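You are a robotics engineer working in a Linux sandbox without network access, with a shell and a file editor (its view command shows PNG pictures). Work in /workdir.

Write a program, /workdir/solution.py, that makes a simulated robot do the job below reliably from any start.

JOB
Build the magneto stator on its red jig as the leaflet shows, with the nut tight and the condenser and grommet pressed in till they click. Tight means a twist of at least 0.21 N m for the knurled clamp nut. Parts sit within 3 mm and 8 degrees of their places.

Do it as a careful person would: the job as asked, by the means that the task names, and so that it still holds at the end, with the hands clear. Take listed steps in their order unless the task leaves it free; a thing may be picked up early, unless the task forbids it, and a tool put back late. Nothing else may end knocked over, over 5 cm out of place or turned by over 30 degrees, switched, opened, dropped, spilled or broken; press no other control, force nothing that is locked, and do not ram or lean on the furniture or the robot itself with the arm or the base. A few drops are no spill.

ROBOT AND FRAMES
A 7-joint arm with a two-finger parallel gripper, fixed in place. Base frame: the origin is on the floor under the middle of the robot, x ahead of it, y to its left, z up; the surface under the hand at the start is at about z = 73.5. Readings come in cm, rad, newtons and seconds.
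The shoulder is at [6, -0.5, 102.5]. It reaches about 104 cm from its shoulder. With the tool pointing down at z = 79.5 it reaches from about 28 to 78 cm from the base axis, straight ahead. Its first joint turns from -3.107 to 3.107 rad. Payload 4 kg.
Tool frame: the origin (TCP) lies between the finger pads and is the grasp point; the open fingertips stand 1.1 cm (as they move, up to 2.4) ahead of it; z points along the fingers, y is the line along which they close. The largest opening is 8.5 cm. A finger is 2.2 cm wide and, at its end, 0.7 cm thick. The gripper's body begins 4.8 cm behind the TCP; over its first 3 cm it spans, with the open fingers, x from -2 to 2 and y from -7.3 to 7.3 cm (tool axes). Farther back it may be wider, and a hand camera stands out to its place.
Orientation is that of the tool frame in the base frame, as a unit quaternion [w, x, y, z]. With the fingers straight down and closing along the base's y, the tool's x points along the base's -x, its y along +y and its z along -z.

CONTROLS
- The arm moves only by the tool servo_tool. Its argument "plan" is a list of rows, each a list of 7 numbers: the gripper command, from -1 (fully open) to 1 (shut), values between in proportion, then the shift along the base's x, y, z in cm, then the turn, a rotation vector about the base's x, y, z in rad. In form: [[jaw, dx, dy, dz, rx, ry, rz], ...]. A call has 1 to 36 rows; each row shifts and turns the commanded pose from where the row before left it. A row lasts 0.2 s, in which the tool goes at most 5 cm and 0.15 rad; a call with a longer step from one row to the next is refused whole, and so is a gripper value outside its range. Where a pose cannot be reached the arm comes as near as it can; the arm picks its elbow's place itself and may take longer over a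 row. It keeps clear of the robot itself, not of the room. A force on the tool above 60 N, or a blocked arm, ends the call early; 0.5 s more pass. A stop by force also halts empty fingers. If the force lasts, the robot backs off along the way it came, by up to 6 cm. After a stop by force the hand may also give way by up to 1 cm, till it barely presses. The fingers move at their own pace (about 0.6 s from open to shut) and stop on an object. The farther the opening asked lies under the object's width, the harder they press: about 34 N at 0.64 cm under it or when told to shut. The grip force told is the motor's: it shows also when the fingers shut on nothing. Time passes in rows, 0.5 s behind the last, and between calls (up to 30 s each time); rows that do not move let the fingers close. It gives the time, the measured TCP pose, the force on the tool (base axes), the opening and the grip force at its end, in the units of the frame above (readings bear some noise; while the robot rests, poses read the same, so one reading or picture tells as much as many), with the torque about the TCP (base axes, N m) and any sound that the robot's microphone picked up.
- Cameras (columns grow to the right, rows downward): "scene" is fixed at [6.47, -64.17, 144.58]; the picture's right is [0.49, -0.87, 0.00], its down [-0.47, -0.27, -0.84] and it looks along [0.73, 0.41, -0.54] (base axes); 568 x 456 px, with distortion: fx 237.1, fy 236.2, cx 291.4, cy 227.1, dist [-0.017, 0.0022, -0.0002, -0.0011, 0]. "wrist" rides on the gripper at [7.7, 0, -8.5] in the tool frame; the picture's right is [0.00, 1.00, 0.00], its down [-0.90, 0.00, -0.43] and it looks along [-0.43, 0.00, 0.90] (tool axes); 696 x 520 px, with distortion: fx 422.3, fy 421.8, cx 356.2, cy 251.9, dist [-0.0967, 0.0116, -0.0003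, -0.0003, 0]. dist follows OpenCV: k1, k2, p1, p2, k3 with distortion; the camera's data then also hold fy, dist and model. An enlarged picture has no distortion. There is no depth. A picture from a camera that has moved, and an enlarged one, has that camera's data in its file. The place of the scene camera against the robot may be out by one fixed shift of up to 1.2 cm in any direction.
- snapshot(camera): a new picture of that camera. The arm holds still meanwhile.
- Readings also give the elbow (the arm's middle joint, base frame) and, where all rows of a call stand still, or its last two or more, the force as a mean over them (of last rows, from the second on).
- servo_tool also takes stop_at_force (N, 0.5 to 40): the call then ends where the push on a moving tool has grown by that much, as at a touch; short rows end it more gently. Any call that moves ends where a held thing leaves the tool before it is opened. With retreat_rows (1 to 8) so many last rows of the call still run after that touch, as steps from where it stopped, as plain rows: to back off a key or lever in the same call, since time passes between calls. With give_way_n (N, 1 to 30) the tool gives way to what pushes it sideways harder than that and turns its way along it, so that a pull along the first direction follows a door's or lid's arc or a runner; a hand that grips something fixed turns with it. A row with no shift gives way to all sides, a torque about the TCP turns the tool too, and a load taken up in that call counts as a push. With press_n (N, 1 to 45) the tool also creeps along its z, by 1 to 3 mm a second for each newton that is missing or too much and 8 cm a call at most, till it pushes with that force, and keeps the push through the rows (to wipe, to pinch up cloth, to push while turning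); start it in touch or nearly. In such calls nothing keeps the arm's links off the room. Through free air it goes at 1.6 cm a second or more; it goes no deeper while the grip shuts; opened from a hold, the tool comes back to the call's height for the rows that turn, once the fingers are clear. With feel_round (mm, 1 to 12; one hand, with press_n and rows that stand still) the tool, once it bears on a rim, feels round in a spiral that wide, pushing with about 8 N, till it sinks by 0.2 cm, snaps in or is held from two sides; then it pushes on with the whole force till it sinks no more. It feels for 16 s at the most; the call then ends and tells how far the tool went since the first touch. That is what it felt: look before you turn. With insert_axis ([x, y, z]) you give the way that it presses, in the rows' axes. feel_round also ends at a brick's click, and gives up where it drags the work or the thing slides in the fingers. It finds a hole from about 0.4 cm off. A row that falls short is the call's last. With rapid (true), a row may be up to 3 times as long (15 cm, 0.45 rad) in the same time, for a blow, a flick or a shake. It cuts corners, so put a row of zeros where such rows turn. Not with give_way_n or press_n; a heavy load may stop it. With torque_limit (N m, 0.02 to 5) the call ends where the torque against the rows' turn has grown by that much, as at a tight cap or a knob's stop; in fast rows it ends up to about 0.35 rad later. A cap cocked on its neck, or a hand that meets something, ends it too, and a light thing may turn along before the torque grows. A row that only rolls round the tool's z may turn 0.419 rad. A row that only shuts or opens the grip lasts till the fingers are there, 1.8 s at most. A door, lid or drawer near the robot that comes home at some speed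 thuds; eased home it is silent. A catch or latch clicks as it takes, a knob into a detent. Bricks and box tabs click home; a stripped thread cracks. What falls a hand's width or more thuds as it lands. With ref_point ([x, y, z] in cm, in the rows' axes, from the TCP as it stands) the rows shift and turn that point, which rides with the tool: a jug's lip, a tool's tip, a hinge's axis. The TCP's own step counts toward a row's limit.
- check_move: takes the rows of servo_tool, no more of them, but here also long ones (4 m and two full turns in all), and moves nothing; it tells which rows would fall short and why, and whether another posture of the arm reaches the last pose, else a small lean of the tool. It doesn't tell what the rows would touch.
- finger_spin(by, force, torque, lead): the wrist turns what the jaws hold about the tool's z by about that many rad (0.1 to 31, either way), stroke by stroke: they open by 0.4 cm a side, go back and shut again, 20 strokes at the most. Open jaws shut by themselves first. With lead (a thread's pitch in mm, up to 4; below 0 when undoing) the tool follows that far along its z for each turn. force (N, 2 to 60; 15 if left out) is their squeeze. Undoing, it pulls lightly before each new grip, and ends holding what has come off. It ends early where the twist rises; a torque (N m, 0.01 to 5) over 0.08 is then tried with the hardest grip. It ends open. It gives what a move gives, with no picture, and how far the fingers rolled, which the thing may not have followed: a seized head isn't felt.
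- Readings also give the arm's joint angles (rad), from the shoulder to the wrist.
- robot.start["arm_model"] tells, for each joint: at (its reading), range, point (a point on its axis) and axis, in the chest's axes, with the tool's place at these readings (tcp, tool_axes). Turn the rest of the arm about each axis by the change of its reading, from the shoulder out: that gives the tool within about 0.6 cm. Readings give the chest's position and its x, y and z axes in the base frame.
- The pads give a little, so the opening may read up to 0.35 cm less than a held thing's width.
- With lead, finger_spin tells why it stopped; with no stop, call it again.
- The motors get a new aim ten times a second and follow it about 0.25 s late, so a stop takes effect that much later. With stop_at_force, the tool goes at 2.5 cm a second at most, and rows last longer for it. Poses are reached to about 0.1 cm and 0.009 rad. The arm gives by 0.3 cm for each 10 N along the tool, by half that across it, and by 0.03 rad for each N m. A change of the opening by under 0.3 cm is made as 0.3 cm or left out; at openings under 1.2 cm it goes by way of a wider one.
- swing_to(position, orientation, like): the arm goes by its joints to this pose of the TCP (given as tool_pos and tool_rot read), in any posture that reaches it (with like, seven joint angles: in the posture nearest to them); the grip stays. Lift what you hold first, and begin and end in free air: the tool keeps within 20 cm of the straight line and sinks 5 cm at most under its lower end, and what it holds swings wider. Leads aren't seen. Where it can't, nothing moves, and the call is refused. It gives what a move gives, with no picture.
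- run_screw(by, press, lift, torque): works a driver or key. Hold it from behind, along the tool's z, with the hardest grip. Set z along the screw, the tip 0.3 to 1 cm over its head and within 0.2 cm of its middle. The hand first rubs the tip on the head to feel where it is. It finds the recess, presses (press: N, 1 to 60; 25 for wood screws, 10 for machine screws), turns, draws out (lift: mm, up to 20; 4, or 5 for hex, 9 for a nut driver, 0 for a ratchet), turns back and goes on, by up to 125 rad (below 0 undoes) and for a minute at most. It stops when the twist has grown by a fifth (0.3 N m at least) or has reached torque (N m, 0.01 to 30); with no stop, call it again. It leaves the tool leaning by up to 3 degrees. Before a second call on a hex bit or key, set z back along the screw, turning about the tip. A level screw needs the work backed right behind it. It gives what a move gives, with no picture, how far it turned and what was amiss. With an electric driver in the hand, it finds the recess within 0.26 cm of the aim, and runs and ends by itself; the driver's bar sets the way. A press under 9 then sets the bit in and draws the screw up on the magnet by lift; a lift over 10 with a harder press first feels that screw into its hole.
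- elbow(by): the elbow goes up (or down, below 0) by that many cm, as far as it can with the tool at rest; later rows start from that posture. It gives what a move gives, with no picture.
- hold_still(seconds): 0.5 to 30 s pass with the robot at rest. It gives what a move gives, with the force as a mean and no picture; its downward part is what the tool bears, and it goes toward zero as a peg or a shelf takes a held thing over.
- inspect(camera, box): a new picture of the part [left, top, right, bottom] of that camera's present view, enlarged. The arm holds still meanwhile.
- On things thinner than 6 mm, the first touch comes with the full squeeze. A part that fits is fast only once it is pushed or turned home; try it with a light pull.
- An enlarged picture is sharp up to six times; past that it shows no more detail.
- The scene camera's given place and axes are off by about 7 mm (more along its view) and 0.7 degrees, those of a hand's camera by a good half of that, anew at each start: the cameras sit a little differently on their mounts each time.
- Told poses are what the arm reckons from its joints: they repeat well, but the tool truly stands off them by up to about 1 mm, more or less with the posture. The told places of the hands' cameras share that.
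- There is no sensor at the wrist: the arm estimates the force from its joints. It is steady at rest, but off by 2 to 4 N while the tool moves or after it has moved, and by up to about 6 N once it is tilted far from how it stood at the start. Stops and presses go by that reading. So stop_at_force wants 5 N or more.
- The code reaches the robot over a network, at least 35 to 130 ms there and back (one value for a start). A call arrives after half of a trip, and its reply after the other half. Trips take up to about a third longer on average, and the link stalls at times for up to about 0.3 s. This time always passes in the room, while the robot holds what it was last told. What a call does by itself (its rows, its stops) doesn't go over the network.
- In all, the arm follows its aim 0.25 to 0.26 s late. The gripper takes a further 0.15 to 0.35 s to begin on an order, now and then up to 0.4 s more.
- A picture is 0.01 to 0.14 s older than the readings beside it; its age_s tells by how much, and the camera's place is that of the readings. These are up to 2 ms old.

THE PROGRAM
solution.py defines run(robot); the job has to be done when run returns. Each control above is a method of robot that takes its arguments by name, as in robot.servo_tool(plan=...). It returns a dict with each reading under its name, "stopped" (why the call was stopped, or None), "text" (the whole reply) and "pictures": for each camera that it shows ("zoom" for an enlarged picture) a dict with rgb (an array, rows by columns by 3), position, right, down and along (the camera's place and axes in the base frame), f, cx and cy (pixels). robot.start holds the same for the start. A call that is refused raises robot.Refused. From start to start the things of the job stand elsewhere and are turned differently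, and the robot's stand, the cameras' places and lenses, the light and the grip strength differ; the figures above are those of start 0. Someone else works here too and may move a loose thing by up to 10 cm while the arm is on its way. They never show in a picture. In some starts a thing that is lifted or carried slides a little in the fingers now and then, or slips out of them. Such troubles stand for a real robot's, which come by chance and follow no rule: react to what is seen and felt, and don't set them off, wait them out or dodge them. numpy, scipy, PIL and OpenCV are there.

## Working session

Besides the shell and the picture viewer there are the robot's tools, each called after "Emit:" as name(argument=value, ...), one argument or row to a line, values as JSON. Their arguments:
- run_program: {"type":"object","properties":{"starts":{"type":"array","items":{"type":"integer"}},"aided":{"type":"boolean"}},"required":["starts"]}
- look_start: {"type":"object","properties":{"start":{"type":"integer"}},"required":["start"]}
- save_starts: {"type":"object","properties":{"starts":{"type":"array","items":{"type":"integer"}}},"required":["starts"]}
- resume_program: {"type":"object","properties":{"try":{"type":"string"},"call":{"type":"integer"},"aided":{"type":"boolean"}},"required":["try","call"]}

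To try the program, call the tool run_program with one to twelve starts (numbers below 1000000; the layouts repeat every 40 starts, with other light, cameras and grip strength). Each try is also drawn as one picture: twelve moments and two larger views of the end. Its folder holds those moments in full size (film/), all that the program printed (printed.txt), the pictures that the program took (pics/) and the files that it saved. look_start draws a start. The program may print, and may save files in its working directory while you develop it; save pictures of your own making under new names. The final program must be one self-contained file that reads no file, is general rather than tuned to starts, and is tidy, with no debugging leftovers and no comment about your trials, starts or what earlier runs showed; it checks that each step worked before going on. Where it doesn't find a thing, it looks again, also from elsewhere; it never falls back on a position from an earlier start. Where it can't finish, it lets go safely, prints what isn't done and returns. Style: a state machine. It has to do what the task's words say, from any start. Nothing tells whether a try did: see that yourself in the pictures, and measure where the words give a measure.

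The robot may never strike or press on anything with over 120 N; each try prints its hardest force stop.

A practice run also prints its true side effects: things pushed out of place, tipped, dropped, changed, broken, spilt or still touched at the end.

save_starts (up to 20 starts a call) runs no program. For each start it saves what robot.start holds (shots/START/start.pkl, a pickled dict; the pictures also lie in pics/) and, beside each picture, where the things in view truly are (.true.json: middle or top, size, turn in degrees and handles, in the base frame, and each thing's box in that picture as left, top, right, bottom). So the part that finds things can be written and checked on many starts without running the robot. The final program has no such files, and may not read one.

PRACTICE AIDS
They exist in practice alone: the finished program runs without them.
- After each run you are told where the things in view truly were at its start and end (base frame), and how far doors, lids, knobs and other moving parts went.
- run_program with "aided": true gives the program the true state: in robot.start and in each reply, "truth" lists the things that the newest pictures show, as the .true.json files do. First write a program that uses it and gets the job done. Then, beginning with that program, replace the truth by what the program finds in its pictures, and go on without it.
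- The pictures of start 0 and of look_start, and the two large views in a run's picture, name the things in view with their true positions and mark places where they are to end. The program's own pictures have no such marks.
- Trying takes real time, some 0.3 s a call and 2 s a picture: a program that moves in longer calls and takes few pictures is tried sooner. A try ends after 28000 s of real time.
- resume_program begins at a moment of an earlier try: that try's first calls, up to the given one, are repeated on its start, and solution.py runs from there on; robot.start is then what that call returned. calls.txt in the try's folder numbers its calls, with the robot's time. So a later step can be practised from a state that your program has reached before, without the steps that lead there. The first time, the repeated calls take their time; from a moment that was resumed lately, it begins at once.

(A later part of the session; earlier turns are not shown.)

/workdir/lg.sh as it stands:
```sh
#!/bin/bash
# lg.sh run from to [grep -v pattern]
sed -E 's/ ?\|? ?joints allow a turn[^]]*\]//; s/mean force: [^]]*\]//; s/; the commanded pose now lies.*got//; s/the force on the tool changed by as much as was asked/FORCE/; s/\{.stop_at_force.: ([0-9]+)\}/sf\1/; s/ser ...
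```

```bash
cd /workdir && cat src/70_job.py
```

```text
# ---------------------------------------------------------------- the job

NUT_TWIST = 0.3
CLICKERS = GROMMET, CONDENSER
SIDESTEPS = np.array([(0, -1), (1, 0), (-1, 0), (0, 1), (1, -1), (-1, -1), (1, 1), (-1, 1)])


class GiveUp(Exception):
    """The job can't be finished."""


class Setback(Exception):
    """A step went wrong and has to be tried again."""


def red_patches(view, z):
    """Jig poses for the red patches in a view, with how far each is from the jig's size."""
    r, g, b = np.moveaxis(view.smooth + 4, 2, 0)
    red = ((r > 1.55 * g) & (g < 1.45 * b) & (r > 1.4 * b)).astype(np.uint8)
    count, label = cv2.connectedComponents(cv2.morphologyEx(red, cv2.MORPH_CLOSE, np.ones((5, 5))))
    patches = [np.argwhere(label == k)[:, ::-1] for k in range(1, count)]
    boxes = [cv2.minAreaRect(view.ground(uv, z)[:, :2].astype(np.float32)) for uv in patches if len(uv) > 40]
    return [(norm(np.array(sides) - 12), frame((*middle, z + 1.2), EZ * np.radians(angle)))
            for middle, sides, angle in boxes]


class Job:
    """The state machine: each state is a method that returns the next state."""

    def __init__(self, robot):
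        self.arm = Arm(robot)
        self.eyes = Eyes(self.arm)
        self.rng = np.random.default_rng(0)
        self.bench = self.overview = self.seat = self.target = None
        self.part = self.grip = self.guess = self.lost_at = None
        self.tries, self.shunned, self.cramped, self.trouble = Counter(), [], [], ''
        self.reviewed = False

    def run(self):
        state = self.find_jig
        while state:
            try:
                state = state()
            except (Setback, self.arm.robot.Refused, ValueError, cv2.error) as setback:
                self.trouble, state = str(setback), self.recover
            except GiveUp as reason:
                self.trouble, state = str(reason), self.give_up

    def attempt(self, what, most):
        """Counts a try for the present seat; returns how many went before it."""
        self.tries[self.seat, what] += 1
        if self.tries[self.seat, what] > most:
            raise GiveUp(f'too many tries at {what}')
        return self.tries[self.seat, what] - 1

    # ------------------------------------------------------------ moving and looking

    def planner(self, target=None):
        return Planner(self.arm, self.bench, target)

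    def held(self):
        return self.grip.part(self.arm.pose)

    def holds(self):
        return self.grip and abs(self.arm.width - self.grip.width + 0.1) < 0.45

    def check_hold(self):
        if self.grip and not self.holds():
            raise Setback('the part has left the fingers')

    def let_go(self, play=0.45):
        self.part, width, self.grip = self.held(), self.grip.width, None
        self.arm.grip(width + 2 * play)

    def go(self, goal):
        """Travels to the goal, clear of everything."""
        load = apply(inv(self.grip.at), self.grip.kind.model.skin[0][::4]) if self.grip else NOTHING
        poses = self.planner().route(goal, load)
        if poses is None:
            raise Setback('no free way')
        if self.arm.follow(poses) and gap(self.arm.pose, goal)[0] > 0.25:
            self.arm.move(goal)
        self.check_hold()
        off, askew = gap(self.arm.pose, goal)
        if self.arm.stopped or off > 0.4 or askew > 0.06:
            raise Setback('the arm did not arrive')

    def rise(self, height):
        self.arm.move(moved(self.arm.aim, EZ * height), step=2.5)

    def withdraw(self):
        """Draws the held part from under the plate or out of its seat, if need be, and lifts it clear."""
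        seat, part = self.target, self.held()
        out = self.bench.way_out(part)
        if out.any():
            self.arm.creep(moved(self.arm.aim, out + 0.3 * unit(out + EZ * norm(out))), 10, 0.3)
        elif seat.engages(part):
            if self.arm.creep(moved(self.arm.aim, -seat.way * (seat.run + 0.5 - seat.short(part))), 25, 0.3):
                self.check_hold()
                return False
        self.arm.move(moved(self.arm.aim, 3 * EZ), step=1.0)
        self.check_hold()
        return True

    def look(self, point, radius, count=2, distance=24, whim=0.0):
        """Views of the point from several sides; whim makes the choice of sides less regular."""
        self.arm.asked, views, planner = OPEN, [], self.planner()
        for _ in range(count):
            options = planner.outlooks(self.eyes, point, distance)
            costs = [cost + whim * self.rng.random() +
                     sum(12 * max(0.5 - norm(way - unit(v.eye - point)), 0) for v in views)
                     for cost, _, way in options]
            goal = next((options[k][1] for k in np.argsort(costs)[:12] if planner.route(options[k][1])), None)
            if goal is not None:
                self.go(goal)
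                views.append(self.eyes.snap(point, radius))
        return views

    def refit_grip(self, view):
        """Measures how the held part sits in the fingers, where it may have slid.

        One view tells little along its rays, so there the likeliest shift is taken: hardly any
        for a part that sits firm, and one up or down for a part that has slid.
        """
        view.width, part = self.grip.width, self.grip.part(view.tool)
        model, about = part.kind.model, moved(view.tool, part.middle - view.tool[:3, 3])
        swing = 1 / max(1, model.radius / 2)
        firm = Fit([view], model, part.pose, 0.3, (),
                   trust(part.pose, about, (0.12, 0.04, 0.05), (0.02, 0.06 * swing, 0.02)))
        slid = Fit([view], model, part.pose, 0.9, (),
                   trust(part.pose, about, (0.4, 0.05, 0.4), (0.04, 0.3 * swing, 0.05)))
        fit = slid if slid.support > firm.support + 0.1 else firm
        if fit.support > 0.55:
            ray, off = unit(part.middle - view.eye), apply(fit.pose, model.middle) - part.middle
            slide = max(norm(cross(off, ray)) - 0.08, 0)
            firmly = ray / np.array([0.06 + slide, 0.06 + slide, 0.035 + 5 * slide]) ** 2
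            back = firmly @ off / (firmly @ ray + (4 * model.radius) ** 2)
            self.grip.at = inv(moved(fit.pose, -back * ray)) @ view.tool
        return fit.support > 0.55

    # ------------------------------------------------------------ getting to know the bench

    def find_jig(self):
        n = self.attempt('finding the jig', 9)
        bearing = (0, -0.6, 0.6)[n % 3] + 0.25 * (n // 3)
        point = np.r_[(self.arm.shoulder + apply(rot_z(bearing), (55 - 5 * (n // 3), 0, 0)))[:2], TABLE_TOP]
        self.arm.asked = OPEN
        self.arm.face_front()
        self.arm.move(self.eyes.viewpoint(point, bearing + 0.2, 46, 0.3))
        self.overview = self.eyes.snap()
        miss, self.guess = min(red_patches(self.overview, TABLE_TOP + 3), key=lambda p: p[0], default=(9, None))
        return self.calibrate if miss < 3 + n // 3 else self.find_jig

    def calibrate(self):
        jig, arm, eyes, views = self.guess, self.arm, self.eyes, []
        point = jig[:3, 3]
        bearing = np.arctan2(*(point - arm.shoulder)[1::-1])
        for yaw, slant, side in ((0.2, 0.15, -0.24), (0.2, 0.55, 0.24), (1.7, 0.45, 0),
                                 (3.3, 0.15, 0.24), (3.3, 0.4, -0.24)):
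            arm.move(eyes.viewpoint(point, bearing + yaw, 25.5, slant, side))
            views.append(eyes.snap(point, 7.5))
        held = trust(jig, jig, 1, (0.01, 0.01, 0.2))
        poses = [Fit(views, JIG, jig @ rot_z(k * PI / 2), 1.5, held=held).pose for k in range(4)]
        jig = max(poses, key=lambda pose: sum(
            np.log(sample(v.smooth, v.pixels(apply(pose @ TRIANGLE, [[[0, 0, 0]]])))[0, 0, 1] + 20) for v in views))
        arm.move(eyes.viewpoint(apply(jig, (-16, 0, TABLE_Z)), bearing + 1.7, 30, 0.1))
        finger_views = []
        for width in (5.0, 2.0):
            arm.grip(width)
            finger_views.append(eyes.snap(apply(arm.pose, (0, 0, 0.5)), 3.0))
        jig = eyes.calibrate(views, finger_views, jig)
        if Fit(views, JIG, jig, 0.05, held=trust(jig, jig, 0.002, 0.0005)).support < 0.75:
            return self.find_jig
        self.bench = Bench(jig, views)
        return self.survey

    def survey(self):
        """Looks over the whole bench, cell by cell; farther out from the third time on."""
        n, bench, seen = self.attempt('searching the bench', 4), self.bench, []
        xs, ys = ((-15, 1, 17), (27, 9, -9, -27)) if n < 2 else ((-30, -13, 4, 20), range(45, -46, -18))
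        for row, y in enumerate(ys):
            for x in xs[::-1 if row % 2 else 1]:
                point = apply(bench.jig.pose, (x, y, BOARD_Z))
                seen += [(view, point) for view in self.look(point, 11.5, 1, 36, n + bool(self.seat))]
        if not self.seat:
            bench.find_leaflet([self.overview] + [v for v, point in seen if apply(inv(bench.leaflet), point)[0] > -9])
        bench.loose = []
        for view, point in seen:
            bench.study([view], point, 12.5, afresh=False)
        return self.choose if self.seat else self.next_seat

    # ------------------------------------------------------------ getting a part

    def next_seat(self):
        seats = self.bench.seats
        self.seat = self.target = next((seat for seat in seats if not seat.filled), None)
        self.shunned, self.cramped, self.lost_at = [], [], None
        if not self.reviewed and self.seat in (None, next((s for s in seats if s.kind is PEG), None)):
            return self.review
        if not self.seat:
            return self.finish
        return self.check if self.seat.tried else self.choose

    def choose(self):
        """Settles on the loose part to fetch next."""
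        def merit(part):
            return (min(part.score / part.kind.model.radius ** 2, 5.5) + 0.5 * part.flips +
                    4 * self.bench.aloft(part.middle) - 0.01 * norm(part.middle - self.arm.pose[:3, 3]) -
                    2 * sum(norm(part.middle - place) < 1 for place in self.cramped))

        right = [part for part in self.bench.loose if part.kind is self.seat.kind]
        if self.lost_at is not None or not right:
            return self.search
        self.part = max(right, key=merit)
        return self.locate

    def search(self):
        """Looks for a missing part: round where it was last, among doubtful finds, then everywhere."""
        self.attempt('finding it', 30)
        bench, point, self.lost_at = self.bench, self.lost_at, None
        if point is not None:
            point[2] = bench.jig.pose[2, 3] + BOARD_Z
            bench.study(self.look(point, 13, 1, 38, 1), point, 14)
            close = bench.seats[0].filled and norm(point - bench.jig.pose[:3, 3]) < 18
            return self.search_stator if close and bench.lacks(self.seat.kind) > 0 else self.choose
        doubtful = [part for part in bench.loose + bench.lumps if part.views < 2 and self.seat.kind in part.rivals
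                    and (part in bench.lumps or bench.lacks(part.kind) < 0)]
        if not doubtful:
            due = self.tries[self.seat, 'searching the stator'] < self.tries[self.seat, 'searching the bench']
            return self.search_stator if due and bench.seats[0].filled else self.survey
        part = min(doubtful, key=lambda part: part.score / part.kind.model.radius ** 2)
        part.views = 2
        bench.study(self.look(part.middle, part.kind.model.radius + 3.5), part.middle, part.kind.model.radius + 2)
        return self.choose

    def search_stator(self):
        """Goes round the stator, looking under its rim and on top of it."""
        n, bench = self.attempt('searching the stator', 8), self.bench
        for pole in POLES:
            sector = bench.jig.pose @ pole @ rot_z(n * PI / 6)
            views = self.look(apply(sector, (RIM, 0, -1)), 7.5, 1, 27, min(n, 2))
            for place in ((RIM, 0, BOARD_Z), (4, 0, 1)):
                bench.study(views, apply(sector, place), 5, afresh=False)
            if bench.lacks(self.seat.kind) <= 0:
                break
        return self.choose

    def locate(self):
        """Takes a close look at the chosen part and at what lies round it."""
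        n = self.attempt('looking at it', 60)
        kind, point, radius = self.part.kind, self.part.middle, self.part.kind.model.radius + 3
        views = self.look(point, radius + 0.5, 2, 22 + radius * 0.6, min(n / 4, 2))
        found = [part for part in self.bench.study(views, point, radius - 1) if part.kind is kind]
        if not found:
            self.lost_at = point
            return self.choose
        self.part = min(found, key=lambda part: norm(part.middle - point))
        return self.pick if norm(self.part.middle - point) < 2 else self.locate

    def pick(self):
        self.attempt('picking it up', 24)
        arm, part = self.arm, self.part
        planner = self.planner(part)
        choice = planner.pick(part, self.seat if part.kind is self.seat.kind else None, self.shunned)
        choice = choice or planner.clutch(part, self.shunned)
        if not choice:
            return self.make_room
        grip, play = choice
        tool = part.pose @ grip.at
        up = -tool[:3, 2] if planner.relief.cellar else unit(EZ - tool[2, 1] * tool[:3, 1])
        self.shunned.append(tool)
        arm.asked = grip.width + 2 * play
        self.go(moved(tool, 3.2 * up))
        view = self.eyes.snap(part.middle, part.kind.model.radius + 0.8)
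        held = trust(part.pose, frame(part.middle), (0.08, 0.08, 0.01), (0.004, 0.004, 0.04))
        fit = Fit([view], part.kind.model, part.pose, 0.3, self.bench.standing()[1:], held)
        if fit.seen > 3 * part.kind.model.radius:
            if fit.support < 0.5 or Part(part.kind, fit.pose).miss(part.pose)[0] > 0.35:
                return self.locate
            part.pose = Part(part.kind, fit.pose).like(part.pose)
        tool = part.pose @ grip.at
        arm.move(moved(tool, 2.2 * up))
        arm.creep(tool, 7, 0.3)
        if gap(arm.pose, tool)[0] > 0.25:
            raise Setback('the fingers met something')
        grip.at = stepped(grip.at, step_between(tool, arm.pose) * (1, 0, 1, 0, 1, 0))
        arm.grip(0)
        if not grip.square and arm.width > 1:
            grip.width = arm.width
        self.grip, self.target = grip, self.seat
        self.bench.loose.remove(part)
        self.check_hold()
        if not self.withdraw():
            return self.insert
        self.shunned.pop()
        return self.carry

    def make_room(self):
        """Turns to another part of the kind, or to a neighbour that is in the fingers' way."""
        n, part = self.attempt('making room to grip it', 12), self.part
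        self.cramped.append(part.middle)
        near = [other for other in self.bench.loose if other is not part and
                norm(other.middle - part.middle) < other.kind.model.radius + part.kind.model.radius + 1 + n]
        near = [other for other in near if all(norm(other.middle - place) > 1 for place in self.cramped)]
        if not near or part.kind is not self.seat.kind:
            return self.choose
        self.part = min(near, key=lambda other: norm(other.middle - part.middle) - other.kind.model.radius)
        return self.locate

    def carry(self):
        """Takes the held part over its seat if it can go in as it is held."""
        self.attempt('carrying it', 24)
        planner, grip = self.planner(), self.grip
        entry = planner.entry([self.seat], grip) or planner.entry(self.bench.stopovers(grip.kind), grip)
        if not entry:
            return self.set_down
        seat, pose = entry
        self.target = seat
        self.go(moved(pose, EZ * (2.6 if seat.kind in COILS else 1.2) - seat.way * (seat.run + 0.3)) @ grip.at)
        return self.align

    def set_down(self):
        """Puts the held part on a free spot, as near to upright as the grip allows."""
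        arm, grip = self.arm, self.grip
        rest = self.planner().rest_pose(grip, self.seat if grip.kind is self.seat.kind else None)
        if not rest:
            raise Setback('no free spot')
        pose, drop = rest
        pose = moved(pose, EZ * drop)
        self.go(moved(pose, 2 * EZ) @ grip.at)
        self.refit_grip(self.eyes.snap(self.held().middle, grip.kind.model.radius + 0.9))
        pose = Part(grip.kind, pose).like(self.held().pose)
        arm.move(moved(pose, 0.7 * EZ) @ grip.at)
        arm.creep(moved(pose, EZ * (0 if drop > 0.2 else -0.4)) @ grip.at, 5, 0.08)
        self.check_hold()
        return self.leave

    def leave(self):
        """Lets go of a part that is to be picked up again."""
        self.let_go()
        self.rise(4)
        self.bench.loose.append(self.part)
        return self.locate if self.part.kind is self.seat.kind else self.choose

    # ------------------------------------------------------------ building it in

    def align(self):
        """Brings the held part to the mouth of its seat, by views that show them both."""
        arm, seat, grip = self.arm, self.target, self.grip
        for n in range(4):
            view = self.eyes.snap(self.held().middle - EZ * (n == 0), max(grip.kind.model.radius, 3.2) + 0.5)
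            if not self.refit_grip(view):
                self.withdraw()
                return self.set_down
            self.bench.refit([view], seat.carrier, [grip.part(view.tool).solid])
            pose = seat.like(self.held().pose)
            tool = moved(pose, -seat.way * (seat.run + 0.3)) @ grip.at
            off, askew = gap(arm.aim, tool)
            if n == 0:
                if self.planner().seat_costs(seat, pose, grip.at[None], grip.width, 0, 0.15) == np.inf:
                    self.rise(2)
                    return self.carry if self.attempt('finding room for the fingers', 9) % 2 == 0 else self.set_down
                arm.move(moved(tool, EZ * (arm.aim[2, 3] - tool[2, 3])))
            touched = arm.creep(tool, 7, 0.4)
            self.check_hold()
            if touched:
                raise Setback('the part met something')
            if off < 0.12 and askew < 0.03:
                break
        return self.insert

    def enter(self, spread):
        """Slides the held part into its seat, seeking the way in where it catches; False if none is found."""
        arm, seat = self.arm, self.target
        beyond = 0.25 if seat.kind is NUT or not seat.spare else 0
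        end = moved(seat.like(self.held().pose), seat.way * (beyond - seat.spare)) @ self.grip.at
        arm.creep(end, 7, 0.1)
        for aside in spread * SIDESTEPS if seat.kind in COILS else ():
            if self.holds() and not seat.takes(self.held()):
                aim = moved(end, seat.pose[:3, 1:3] @ aside)
                arm.move(moved(aim, -seat.way * (seat.run + 0.2 - seat.spare)), step=0.5)
                arm.creep(aim, 7, 0.1)
        if self.holds() and not seat.takes(self.held()) and seat.kind not in COILS:
            arm.feel()
            self.check_hold()
            self.refit_grip(self.eyes.snap(self.held().middle, seat.kind.model.radius + 0.9))
        self.check_hold()
        return seat.takes(self.held())

    def insert(self):
        arm, seat = self.arm, self.target
        n, arm.clicked = self.attempt('fitting it', 9), False
        if not self.enter(0.08 * (1 + n % 3)) and self.withdraw():
            return self.set_down if n % 3 == 2 else self.carry
        if seat is not self.seat:
            return self.leave
        seat.tried = True
        if seat.kind is NUT:
            return self.tighten
        if seat.kind in CLICKERS:
            self.click_home()
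        self.let_go(0.3)
        if seat.kind in COILS:
            arm.move(moved(arm.aim, -seat.way * 2.3), step=1.2)
            return self.push_coil
        self.rise(5)
        seat.locked = seat.kind in CLICKERS and arm.clicked
        return self.check

    def click_home(self):
        """Presses harder and harder till the part clicks, then eases off."""
        for force in (22, 29, 36, 43):
            if not self.arm.bear_down(force) or self.arm.clicked:
                break
        self.arm.bear_down(8)

    def push_coil(self):
        """Pushes the coil home with a finger on either side of its pole."""
        arm, seat = self.arm, self.seat
        n = self.attempt('pushing it home', 5)
        yaw, arm.asked = np.arctan2(seat.way[1], seat.way[0]), 1.95
        home = seat.middle - seat.way * 1.85 + EZ * (tip(arm.asked) - 0.25)
        start = self.planner().handiest([upright(home - seat.way * (seat.run - 0.6), yaw + a) for a in (0, PI)])
        self.go(moved(start, 2.5 * EZ))
        if arm.creep(start, 7, 0.5):
            raise Setback('the fingers met something')
        arm.creep(moved(start, seat.way * seat.run), 7 + 3 * n, 0.15)
        arm.move(moved(arm.aim, -seat.way * 0.5))
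        self.rise(5)
        return self.check

    def press(self):
        """Pushes the part down into its seat with the fingertips."""
        arm, seat = self.arm, self.seat
        n = self.attempt('pressing it in', 4)
        arm.asked = 0
        top = apply(self.part.pose, seat.kind.model.corners)[:, 2].max() + tip(0)
        tool = self.planner().handiest([upright((*seat.middle[:2], top), yaw) for yaw in np.arange(12) * PI / 6])
        self.go(moved(tool, EZ))
        arm.clicked = seat.locked
        arm.creep(moved(tool, -0.5 * EZ), 6, 0.12)
        if seat.kind in CLICKERS:
            self.click_home()
        else:
            arm.bear_down(8 + 6 * n)
        self.rise(5)
        seat.locked = seat.kind in CLICKERS and arm.clicked
        return self.check

    def tighten(self):
        """Spins the nut down, and makes sure that it takes the twist."""
        arm, seat, width = self.arm, self.seat, NUT.pinches[0][1]
        self.attempt('tightening it', 4)
        self.grip, lowest = None, seat.middle[2] - 0.35 + tip(width)
        for n in range(6):
            arm.call('finger_spin', by=31, force=20, torque=NUT_TWIST + 0.05, lead=1.25)
            firm, arm.asked = 'twist' in str(arm.stopped), width + 1.4
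            arm.move(upright((*seat.middle[:2], max(lowest, arm.pose[2, 3] - 0.35)), yaw_and_lean(arm.pose)[0]))
            if firm or n > 2:
                arm.grip(0)
                seat.locked = arm.meets_twist(NUT_TWIST)
                arm.grip(width + 1.4)
                if seat.locked:
                    break
        self.rise(5)
        return self.check

    def check(self):
        """Looks whether the part sits in its seat, and if not, what it needs."""
        seat, bench = self.seat, self.bench
        n = self.attempt('checking it', 16)
        for whim in (min(n, 2), 3, 3):
            views = self.look(seat.middle, max(seat.kind.model.radius, 3.5) + 0.5, 2, 24, whim)
            self.bench.refit(views, seat.carrier, [seat.solid])
            self.part = bench.seated(views, seat)
            if self.part:
                break
        else:
            seat.tried, self.lost_at = False, seat.middle
            return self.choose
        short = seat.short(self.part)
        if seat.kind in CLICKERS:
            seat.locked |= short < 0.1 and self.tries[seat, 'pressing it in'] > 1
        if short < 0.22 and (seat.locked or seat.kind not in (NUT, *CLICKERS)):
            if seat.kind.is_wide:
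                seat.pose = moved(self.part.pose, seat.way * short)
            seat.filled, self.reviewed = True, False
            return self.next_seat
        if seat.kind in COILS:
            return self.push_coil
        if seat.kind not in (PLATE, CORE, WASHER, NUT):
            return self.press
        bench.loose.append(self.part)
        seat.tried = False
        return self.pick

    def review(self):
        """Looks the stator over from all round: what no longer sits right is checked again."""
        self.attempt('looking the stator over', 5)
        bench = self.bench
        views = self.look(bench.jig.pose[:3, 3] + 2 * EZ, 8.5, 3, 27)
        for carrier in bench.seats[1::-1]:
            bench.refit(views, carrier, [])
        for seat in bench.seats:
            if seat.filled and not seat.kind.is_wide and seat.kind is not WASHER:
                part = bench.seated(views, seat)
                seat.filled = bool(part) and seat.short(part) < 0.25
        self.reviewed = True
        return self.next_seat

    # ------------------------------------------------------------ setbacks and endings

    def recover(self):
        self.attempt(f'getting on after "{self.trouble}"', 10)
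        if self.holds():
            return self.carry if self.withdraw() else self.insert
        if self.grip:
            self.lost_at, self.grip = self.held().middle, None
        self.rise(4)
        if not self.seat:
            return self.find_jig if not self.bench else self.next_seat if self.bench.loose else self.survey
        return self.check if self.seat.tried else self.choose

    def give_up(self):
        with suppress(Setback, self.arm.robot.Refused):
            if self.holds() and self.withdraw():
                self.set_down()
        with suppress(self.arm.robot.Refused):
            if self.holds():
                self.arm.creep(moved(self.arm.aim, -20 * EZ), 5, 0.2)
                self.let_go()
            self.rise(8)
        left = [seat.kind.name for seat in self.bench.seats if not seat.filled] if self.bench else ['everything']
        print(f'Stopped: {self.trouble}. Not done: {", ".join(left) or "the last check"}.')

    def finish(self):
        self.rise(5)
        print('The stator is built.')


def run(robot):
    Job(robot).run()
```

```bash
cd /workdir && ./ev.sh 024_start21 024_start22 024_start23 024_start24 024_start25 024_start26 024_start27 024_start28 024_start29 024_start30; ./lg.sh 024_start29 0 260 | head -80
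```

```text
024_start21 | 704 peg clpyaivlpyaik | 1028 gromme clplcSclpyai<snap>k | 1083 conden clpyDvlpyDvlpyai<snap>k
024_start22 | 425 blue c clpyDvlpyaiuk | 540 copper clpyDvlpyD[REC left the fingers]cSclpyDvlpyaiuk | 766 copper clpyDvlpyaiuk | 845 peg clpyaivlpyaivlpyaivlpyaik | 1181 pickup clpyDvlpyaik | 1280 conden clpyDvlpyDvlpyai<snap>k
024_start23 | 0  jb[REC can; nothing moved]jbV | 515 copper clp[REC left the fingers]cSclpyDvlpyDvlpyaiyaiuk | 765 copper clpyDvlpyaiuk | 901 peg clpyaivlpyaik | 964 peg clpyaivlpyaivlpyaivlpyaik | 1263 pickup clcSclpyaik | 1307 gromme clpyai~k | 1353 conden clpyDvlpyDvlpyai<snap><pop>kP<snap>k
024_start24 | 407 blue c clpyaiu[REC fingers met something]kcSclpyDvlpyDvlpyaiuk | 620 copper clpyDvlpyDvlpyaiuk | 722 copper clpyDvlpyaiuk | 992 peg clplcSclpyaik | 1083 peg clpyaivlpyayaivlpyaik | 1185 peg clpyDvlpyaivlpyaik | 1285 termin clpyDvlpyaik | 1420 conden clp[REC left the fingers]cSclpyDvlpyDvlpyai<snap>k
024_start25 | 400 blue c clpyDvlpy[REC left the fingers]cSclpyaiuk | 916 peg cSVclpyaik | 1065 gromme clpyDvlpyai<snap>k | 1130 conden clpyDvlpyai<snap>k
024_start26 | 51 back p clpy[REC left the fingers]cSclpyaik | 677 copper clpyaiyaiuk | 822 peg clpyayaivlpyaik | 1110 pickup clpyDvlpyaik | 1210 conden clpyDvlpyai<snap>k
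024_start27 | 494 copper clpyDvlpyaiuk | 613 copper clpyDvlpyaiuk | 742 peg clpyDvlpyai~yai~yDvlpyai~vlpyayaivlpyaik | 996 peg clpyaivlpyaik | 1056 peg clpyayaivlpyaik | 1195 termin clpyDvlpyaik | 1293 gromme clpyDvlpyDvlpyDvlpyDvlpyai<snap>k | 1433 conden clpyDvlpyai<snap>k
024_start28 | 508 copper clpyDvlpyDvlpyaiuk | 731 copper clpyDvlpyDvlpyaiuk | 1034 peg cScSclpyayaDvlpyayaivlpyaik | 1276 conden clpyDvlpyDvlpyai<snap>k
024_start29 | 121 core clpyaikpyaikpyaikp[REC left the fingers]cS[SEA core]cSVcSVcS[SEA core]cSVcScScS[REC did not arrive]cS[SEA core]cSVcScScScS[REC did not arrive]cScS[SEA core]cSV[GIV searching the bench]
024_start30 | 114 core clpllpyaik | 434 blue c clpyDvlpyaiuk | 556 copper clpyDvlpyDvlpyaiuk | 667 copper clpyDvlpyaiuk | 1182 gromme clpyDvlpyDvlpyDvlpyai<snap>k | 1311 conden clp[REC left the fingers]cSclpyDvlpyai<snap>k
 0.0 FIND_JIG p0 
 7.8 #1 36 [ 51.71 5.15 109.39] F [-1. 0. 2.] w 8.51 e141 q7 -1.3
 10.8 #2 12 [ 55.39 -1.18 109.13] F [-0. 1. 1.] w 8.51 e138 q7 -2.5
 10.8 CALIBRATE p1 
 12.8 #4 6 [62.94 -8.45 93.81] F [ 2. -1. 1.] w 8.51 e130 q7 -2.4
 14.5 #6 5 [52.05 2.03 90.46] F [0. 0. 0.] w 8.51 e135 q7 -2.5
 17.8 #8 13 [58.35 -6.48 92.23] F [-1. -1. 1.] w 8.51 e135 q7 -1.1
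 21.3 #10 14 [54.67 -9.43 93.91] F [0. 0. 0.] w 8.51 e139 q7 0.4
 23.6 #12 4 [59.42 2.84 92.1 ] F [-0. 0. 2.] w 8.51 e136 q7 0.1
 28.8 #14 14 [41.94 1.61 94.75] F [-2. 1. -0.] w 8.51 e143 q7 -1.4
 30.1 #15 1 [41.86 1.67 94.75] F [-1. 1. 0.] w 4.99 e143 q7 -1.4 
 31.4 #17 1 [41.86 1.67 94.75] F [-1. 1. 0.] w 2.05 e143 q7 -1.4 
 31.4 SURVEY p8 
 33.9 #19 5 [-11.14 16.74 19.03] F [0. 0. 1.] w 8.47 e141 q7 -1.3
 35.5 #21 4 [-5.38 15.02 18.12] F [-0. -0. 1.] w 8.47 e139 q7 -1.4
 37.4 #23 6 [ 9.61 15.61 18.12] F [-1. 1. -0.] w 8.47 e129 q7 -1.5
 39.4 #25 6 [ 6.97 -0.24 18.08] F [-0. 1. 0.] w 8.47 e133 q7 -1.4
 40.8 #27 3 [ 8.6 -2.33 18.08] F [-1. 1. 0.] w 8.47 e131 q7 -1.4
 42.8 #29 6 [-6.91 -1.96 18.12] F [0. 0. 0.] w 8.47 e140 q7 -1.3
 45.0 #31 7 [-20.66 -18.57 19.05] F [-1. -0. 1.] w 8.47 e143 q7 -1.2
 46.8 #33 5 [-11.35 -14.64 18.02] F [0. 0. 1.] w 8.47 e140 q7 -1.3
 48.8 #35 6 [ 5.02 -15.34 18.07] F [-1. 0. 2.] w 8.47 e131 q7 -1.4
 51.2 #37 8 [ 3.85 -23.24 18.03] F [-1. 0. 1.] w 8.47 e129 q7 -2.0
 53.3 #39 6 [ -9.59 -30.41 18.99] F [1. 0. 1.] w 8.47 e134 q7 -1.8
 55.3 #41 6 [-26.02 -28.6 18.98] F [-1. -0. 1.] w 8.47 e141 q7 -1.7
 55.3 study core [-10.1 17.9 -2.2] t0 s153/0.85; washer [-6.4 27.5 -2.3] t0 s28/0.97
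 55.3 study back plate [ 7. 23.4 -2.5] t0 s648/0.93
 55.3 study pickup [13.1 3.5 -2.4] t0 s25/1.00
 55.3 study copper coil [-10.6 2.4 -2.1] t0 s29/0.97; green coil [-14.3 -1.9 -3.1] t0 s22/0.91
 55.3 study nut [ -2.2 -13. -2.4] t0 s22/0.99; peg [-11.1 -14.4 -2. ] t0 s11/0.96; peg [-12.5 -8.7 -3.1] t0 s12/0.97
 55.3 study copper coil [ -2.4 -21.2 -1.7] t90 s10/0.99; peg [ -3.3 -17. -2. ] t0 s11/0.99
 55.3 study copper coil [ 17.9 -16.3 -3.4] t90 s37/0.95; condenser [ 12.2 -16.2 -2.3] t90 s19/0.77; terminal block [11.9 -6.7 -2.1] t0 s20/0.98; peg [ 14.9 -19.5 -2. ] t0 s12/0.95
 55.3 study peg [ 12.7 -29.4 -2. ] t0 s11/1.00; peg [ 7.5 -34.7 -3.3] t26 s4/1.00
 55.3 study copper coil [ -9. -26.9 -2. ] t0 s28/0.93; blue coil [ -2.4 -30. -2. ] t0 s31/0.95; grommet [ 1.4 -31.8 -2.3] t0 s16/0.94
 55.3 loose Counter({'peg': 6, 'copper coil': 4, 'core': 1, 'washer': 1, 'back plate': 1, 'pickup': 1, 'green coil': 1, 'nut': 1, 'condenser': 1, 'terminal block': 1, 'blue coil': 1, 'grommet': 1}) lumps ['back plate [26.1 32.5 -1.8] t13 s70/0.33']
 55.3 NEXT_SEAT p20 (real 143 cpu 24)
 55.3 CHOOSE back plate p20 
 55.3 LOCATE back plate p20 
 80.2 #43 16 [ 4.33 17.09 12.95] F [0. 1. 0.] w 8.47 e132 q7 -1.9
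 82.9 #45 10 [11.31 17.96 12.94] F [0. 0. 2.] w 8.47 e127 q7 -1.0
 82.9 study back plate [ 7. 23.4 -2.6] t0 s617/0.94
 82.9 PICK back plate p22 
 82.9 plan w3.60 tilt0 camlo u0.00 d0.20 play0.55
 87.9 #47 7 [ 7.05 23.48 2.92] F [ 0. -1. 1.] w 4.69 e126 q7 -1.0
 87.9 fit1 pick sup 0.96 seen 112 shift [ 0.02 -0. 0.03] turn [0. 0. 0.]
 88.8 #49 1 [ 7.09 23.52 2.01] F [ 0. -0. 1.] w 4.69 e126 q7 -1.0
 91.2 #50 9 sf7 [ 7.09 23.51 -0.21] F [-0. 1. -0.] w 4.69 e124 q7 -1.0
 92.9 #51 1 [ 7.12 23.49 -0.21] F [ 0. -0. 1.] w 3.56 e124 q7 -1.0 
 94.5 #52 4 [ 7.13 23.5 2.82] F [-0. 0. -1.] w 3.56 e126 q7 -1.0
 94.5 CARRY back plate p23 
 97.2 #53 10 [-0.08 0.11 9.63] F [-0. -0. -2.] w 3.56 e135 q7 -0.6
 97.2 ALIGN back plate p23 
 97.2 fit2 refit_grip sup 0.93 seen 102 shift [-0.04 -0.02 -0.04] turn [-0.3 0.4 -0. ]
 97.2 fit3 refit_grip sup 0.93 seen 102 shift [-0.04 -0.02 -0.04] turn [-0.3 0.4 -0. ]
 97.2 fit4 refit sup 0.97 seen 5 shift [-0.01 0.01 0. ] turn [ 0. 0. -0.]
 98.2 #55 1 [ 0.04 -0.06 9.63] F [-1. 0. -1.] w 3.56 e135 q7 -0.5
 99.8 #56 5 sf7 [ 0.09 -0.04 8.41] F [-0. 0. -1.] w 3.56 e135 q7 -0.5
 99.8 fit5 refit_grip sup 0.93 seen 102 shift [ 0.01 -0. -0.01] turn [-0. -0. -0.]
 99.8 fit6 refit_grip sup 0.93 seen 102 shift [ 0.01 -0. -0.01] turn [-0. -0. -0.]
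 99.8 fit7 refit sup 0.91 seen 5 shift [ 0.03 0.01 -0. ] turn [0. 0. 0.]
 100.8 #58 1 sf7 [ 0.08 -0.04 8.34] F [-1. 0. -1.] w 3.56 e135 q7 -0.5
 100.8 INSERT back plate p25 
 108.6 #59 36 sf7 [ 0.05 -0.05 4.82] F [-0. 0. -1.] w 3.56 e133 q7 -0.5
 113.8 #60 23 sf7 [ 0.07 -0.06 3.01] F [-0. -0. 1.] w 3.56 e133 q7 -0.5 | stopped in row 23: FORCE
 114.9 #61 1 [ 0.08 -0.06 3.01] F [-0. -1. 1.] w 4.2 e133 q7 -0.5 
 116.1 #62 3 [-0.01 -0.06 8.01] F [0. 1. 0.] w 4.2 e135 q7 -0.5
 116.1 CHECK back plate p25 
 118.0 #63 6 [ 5.25 -5.42 11.02] F [ 0. 1. -1.] w 8.51 e127 q7 -0.5
 121.0 #65 10 [-2.13 -7.29 11.01] F [1. 1. 1.] w 8.51 e136 q7 -1.1
 121.0 fit8 refit sup 0.84 seen 63 shift [-0.04 0.05 0.02] turn [-0. 0. -0.]
 121.0 fit9 refit sup 0.84 seen 63 shift [-0.04 0.05 0.02] turn [-0. 0. -0.2]
 121.0 fit10 seated sup 0.92 seen 239 shift [ 0.04 -0.04 0.15] turn [-0.2 0.2 -0.2]
 121.0 NEXT_SEAT back plate p27 (real 220 cpu 28)
 121.0 CHOOSE core p27 
 121.0 LOCATE core p27 
 123.9 #67 10 [-6.25 12.85 12.49] F [ 0. -0. 1.] w 8.51 e139 q7 -1.0
 126.7 #69 10 [-3.78 18.76 12.45] F [ 0. -0. 1.] w 8.51 e137 q7 -0.2
 126.7 study core [-10.1 17.9 -2.2] t0 s224/0.87
 126.7 PICK core p29 
 126.7 plan w3.20 tilt0 camhi u0.00 d0.30 play0.55
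```

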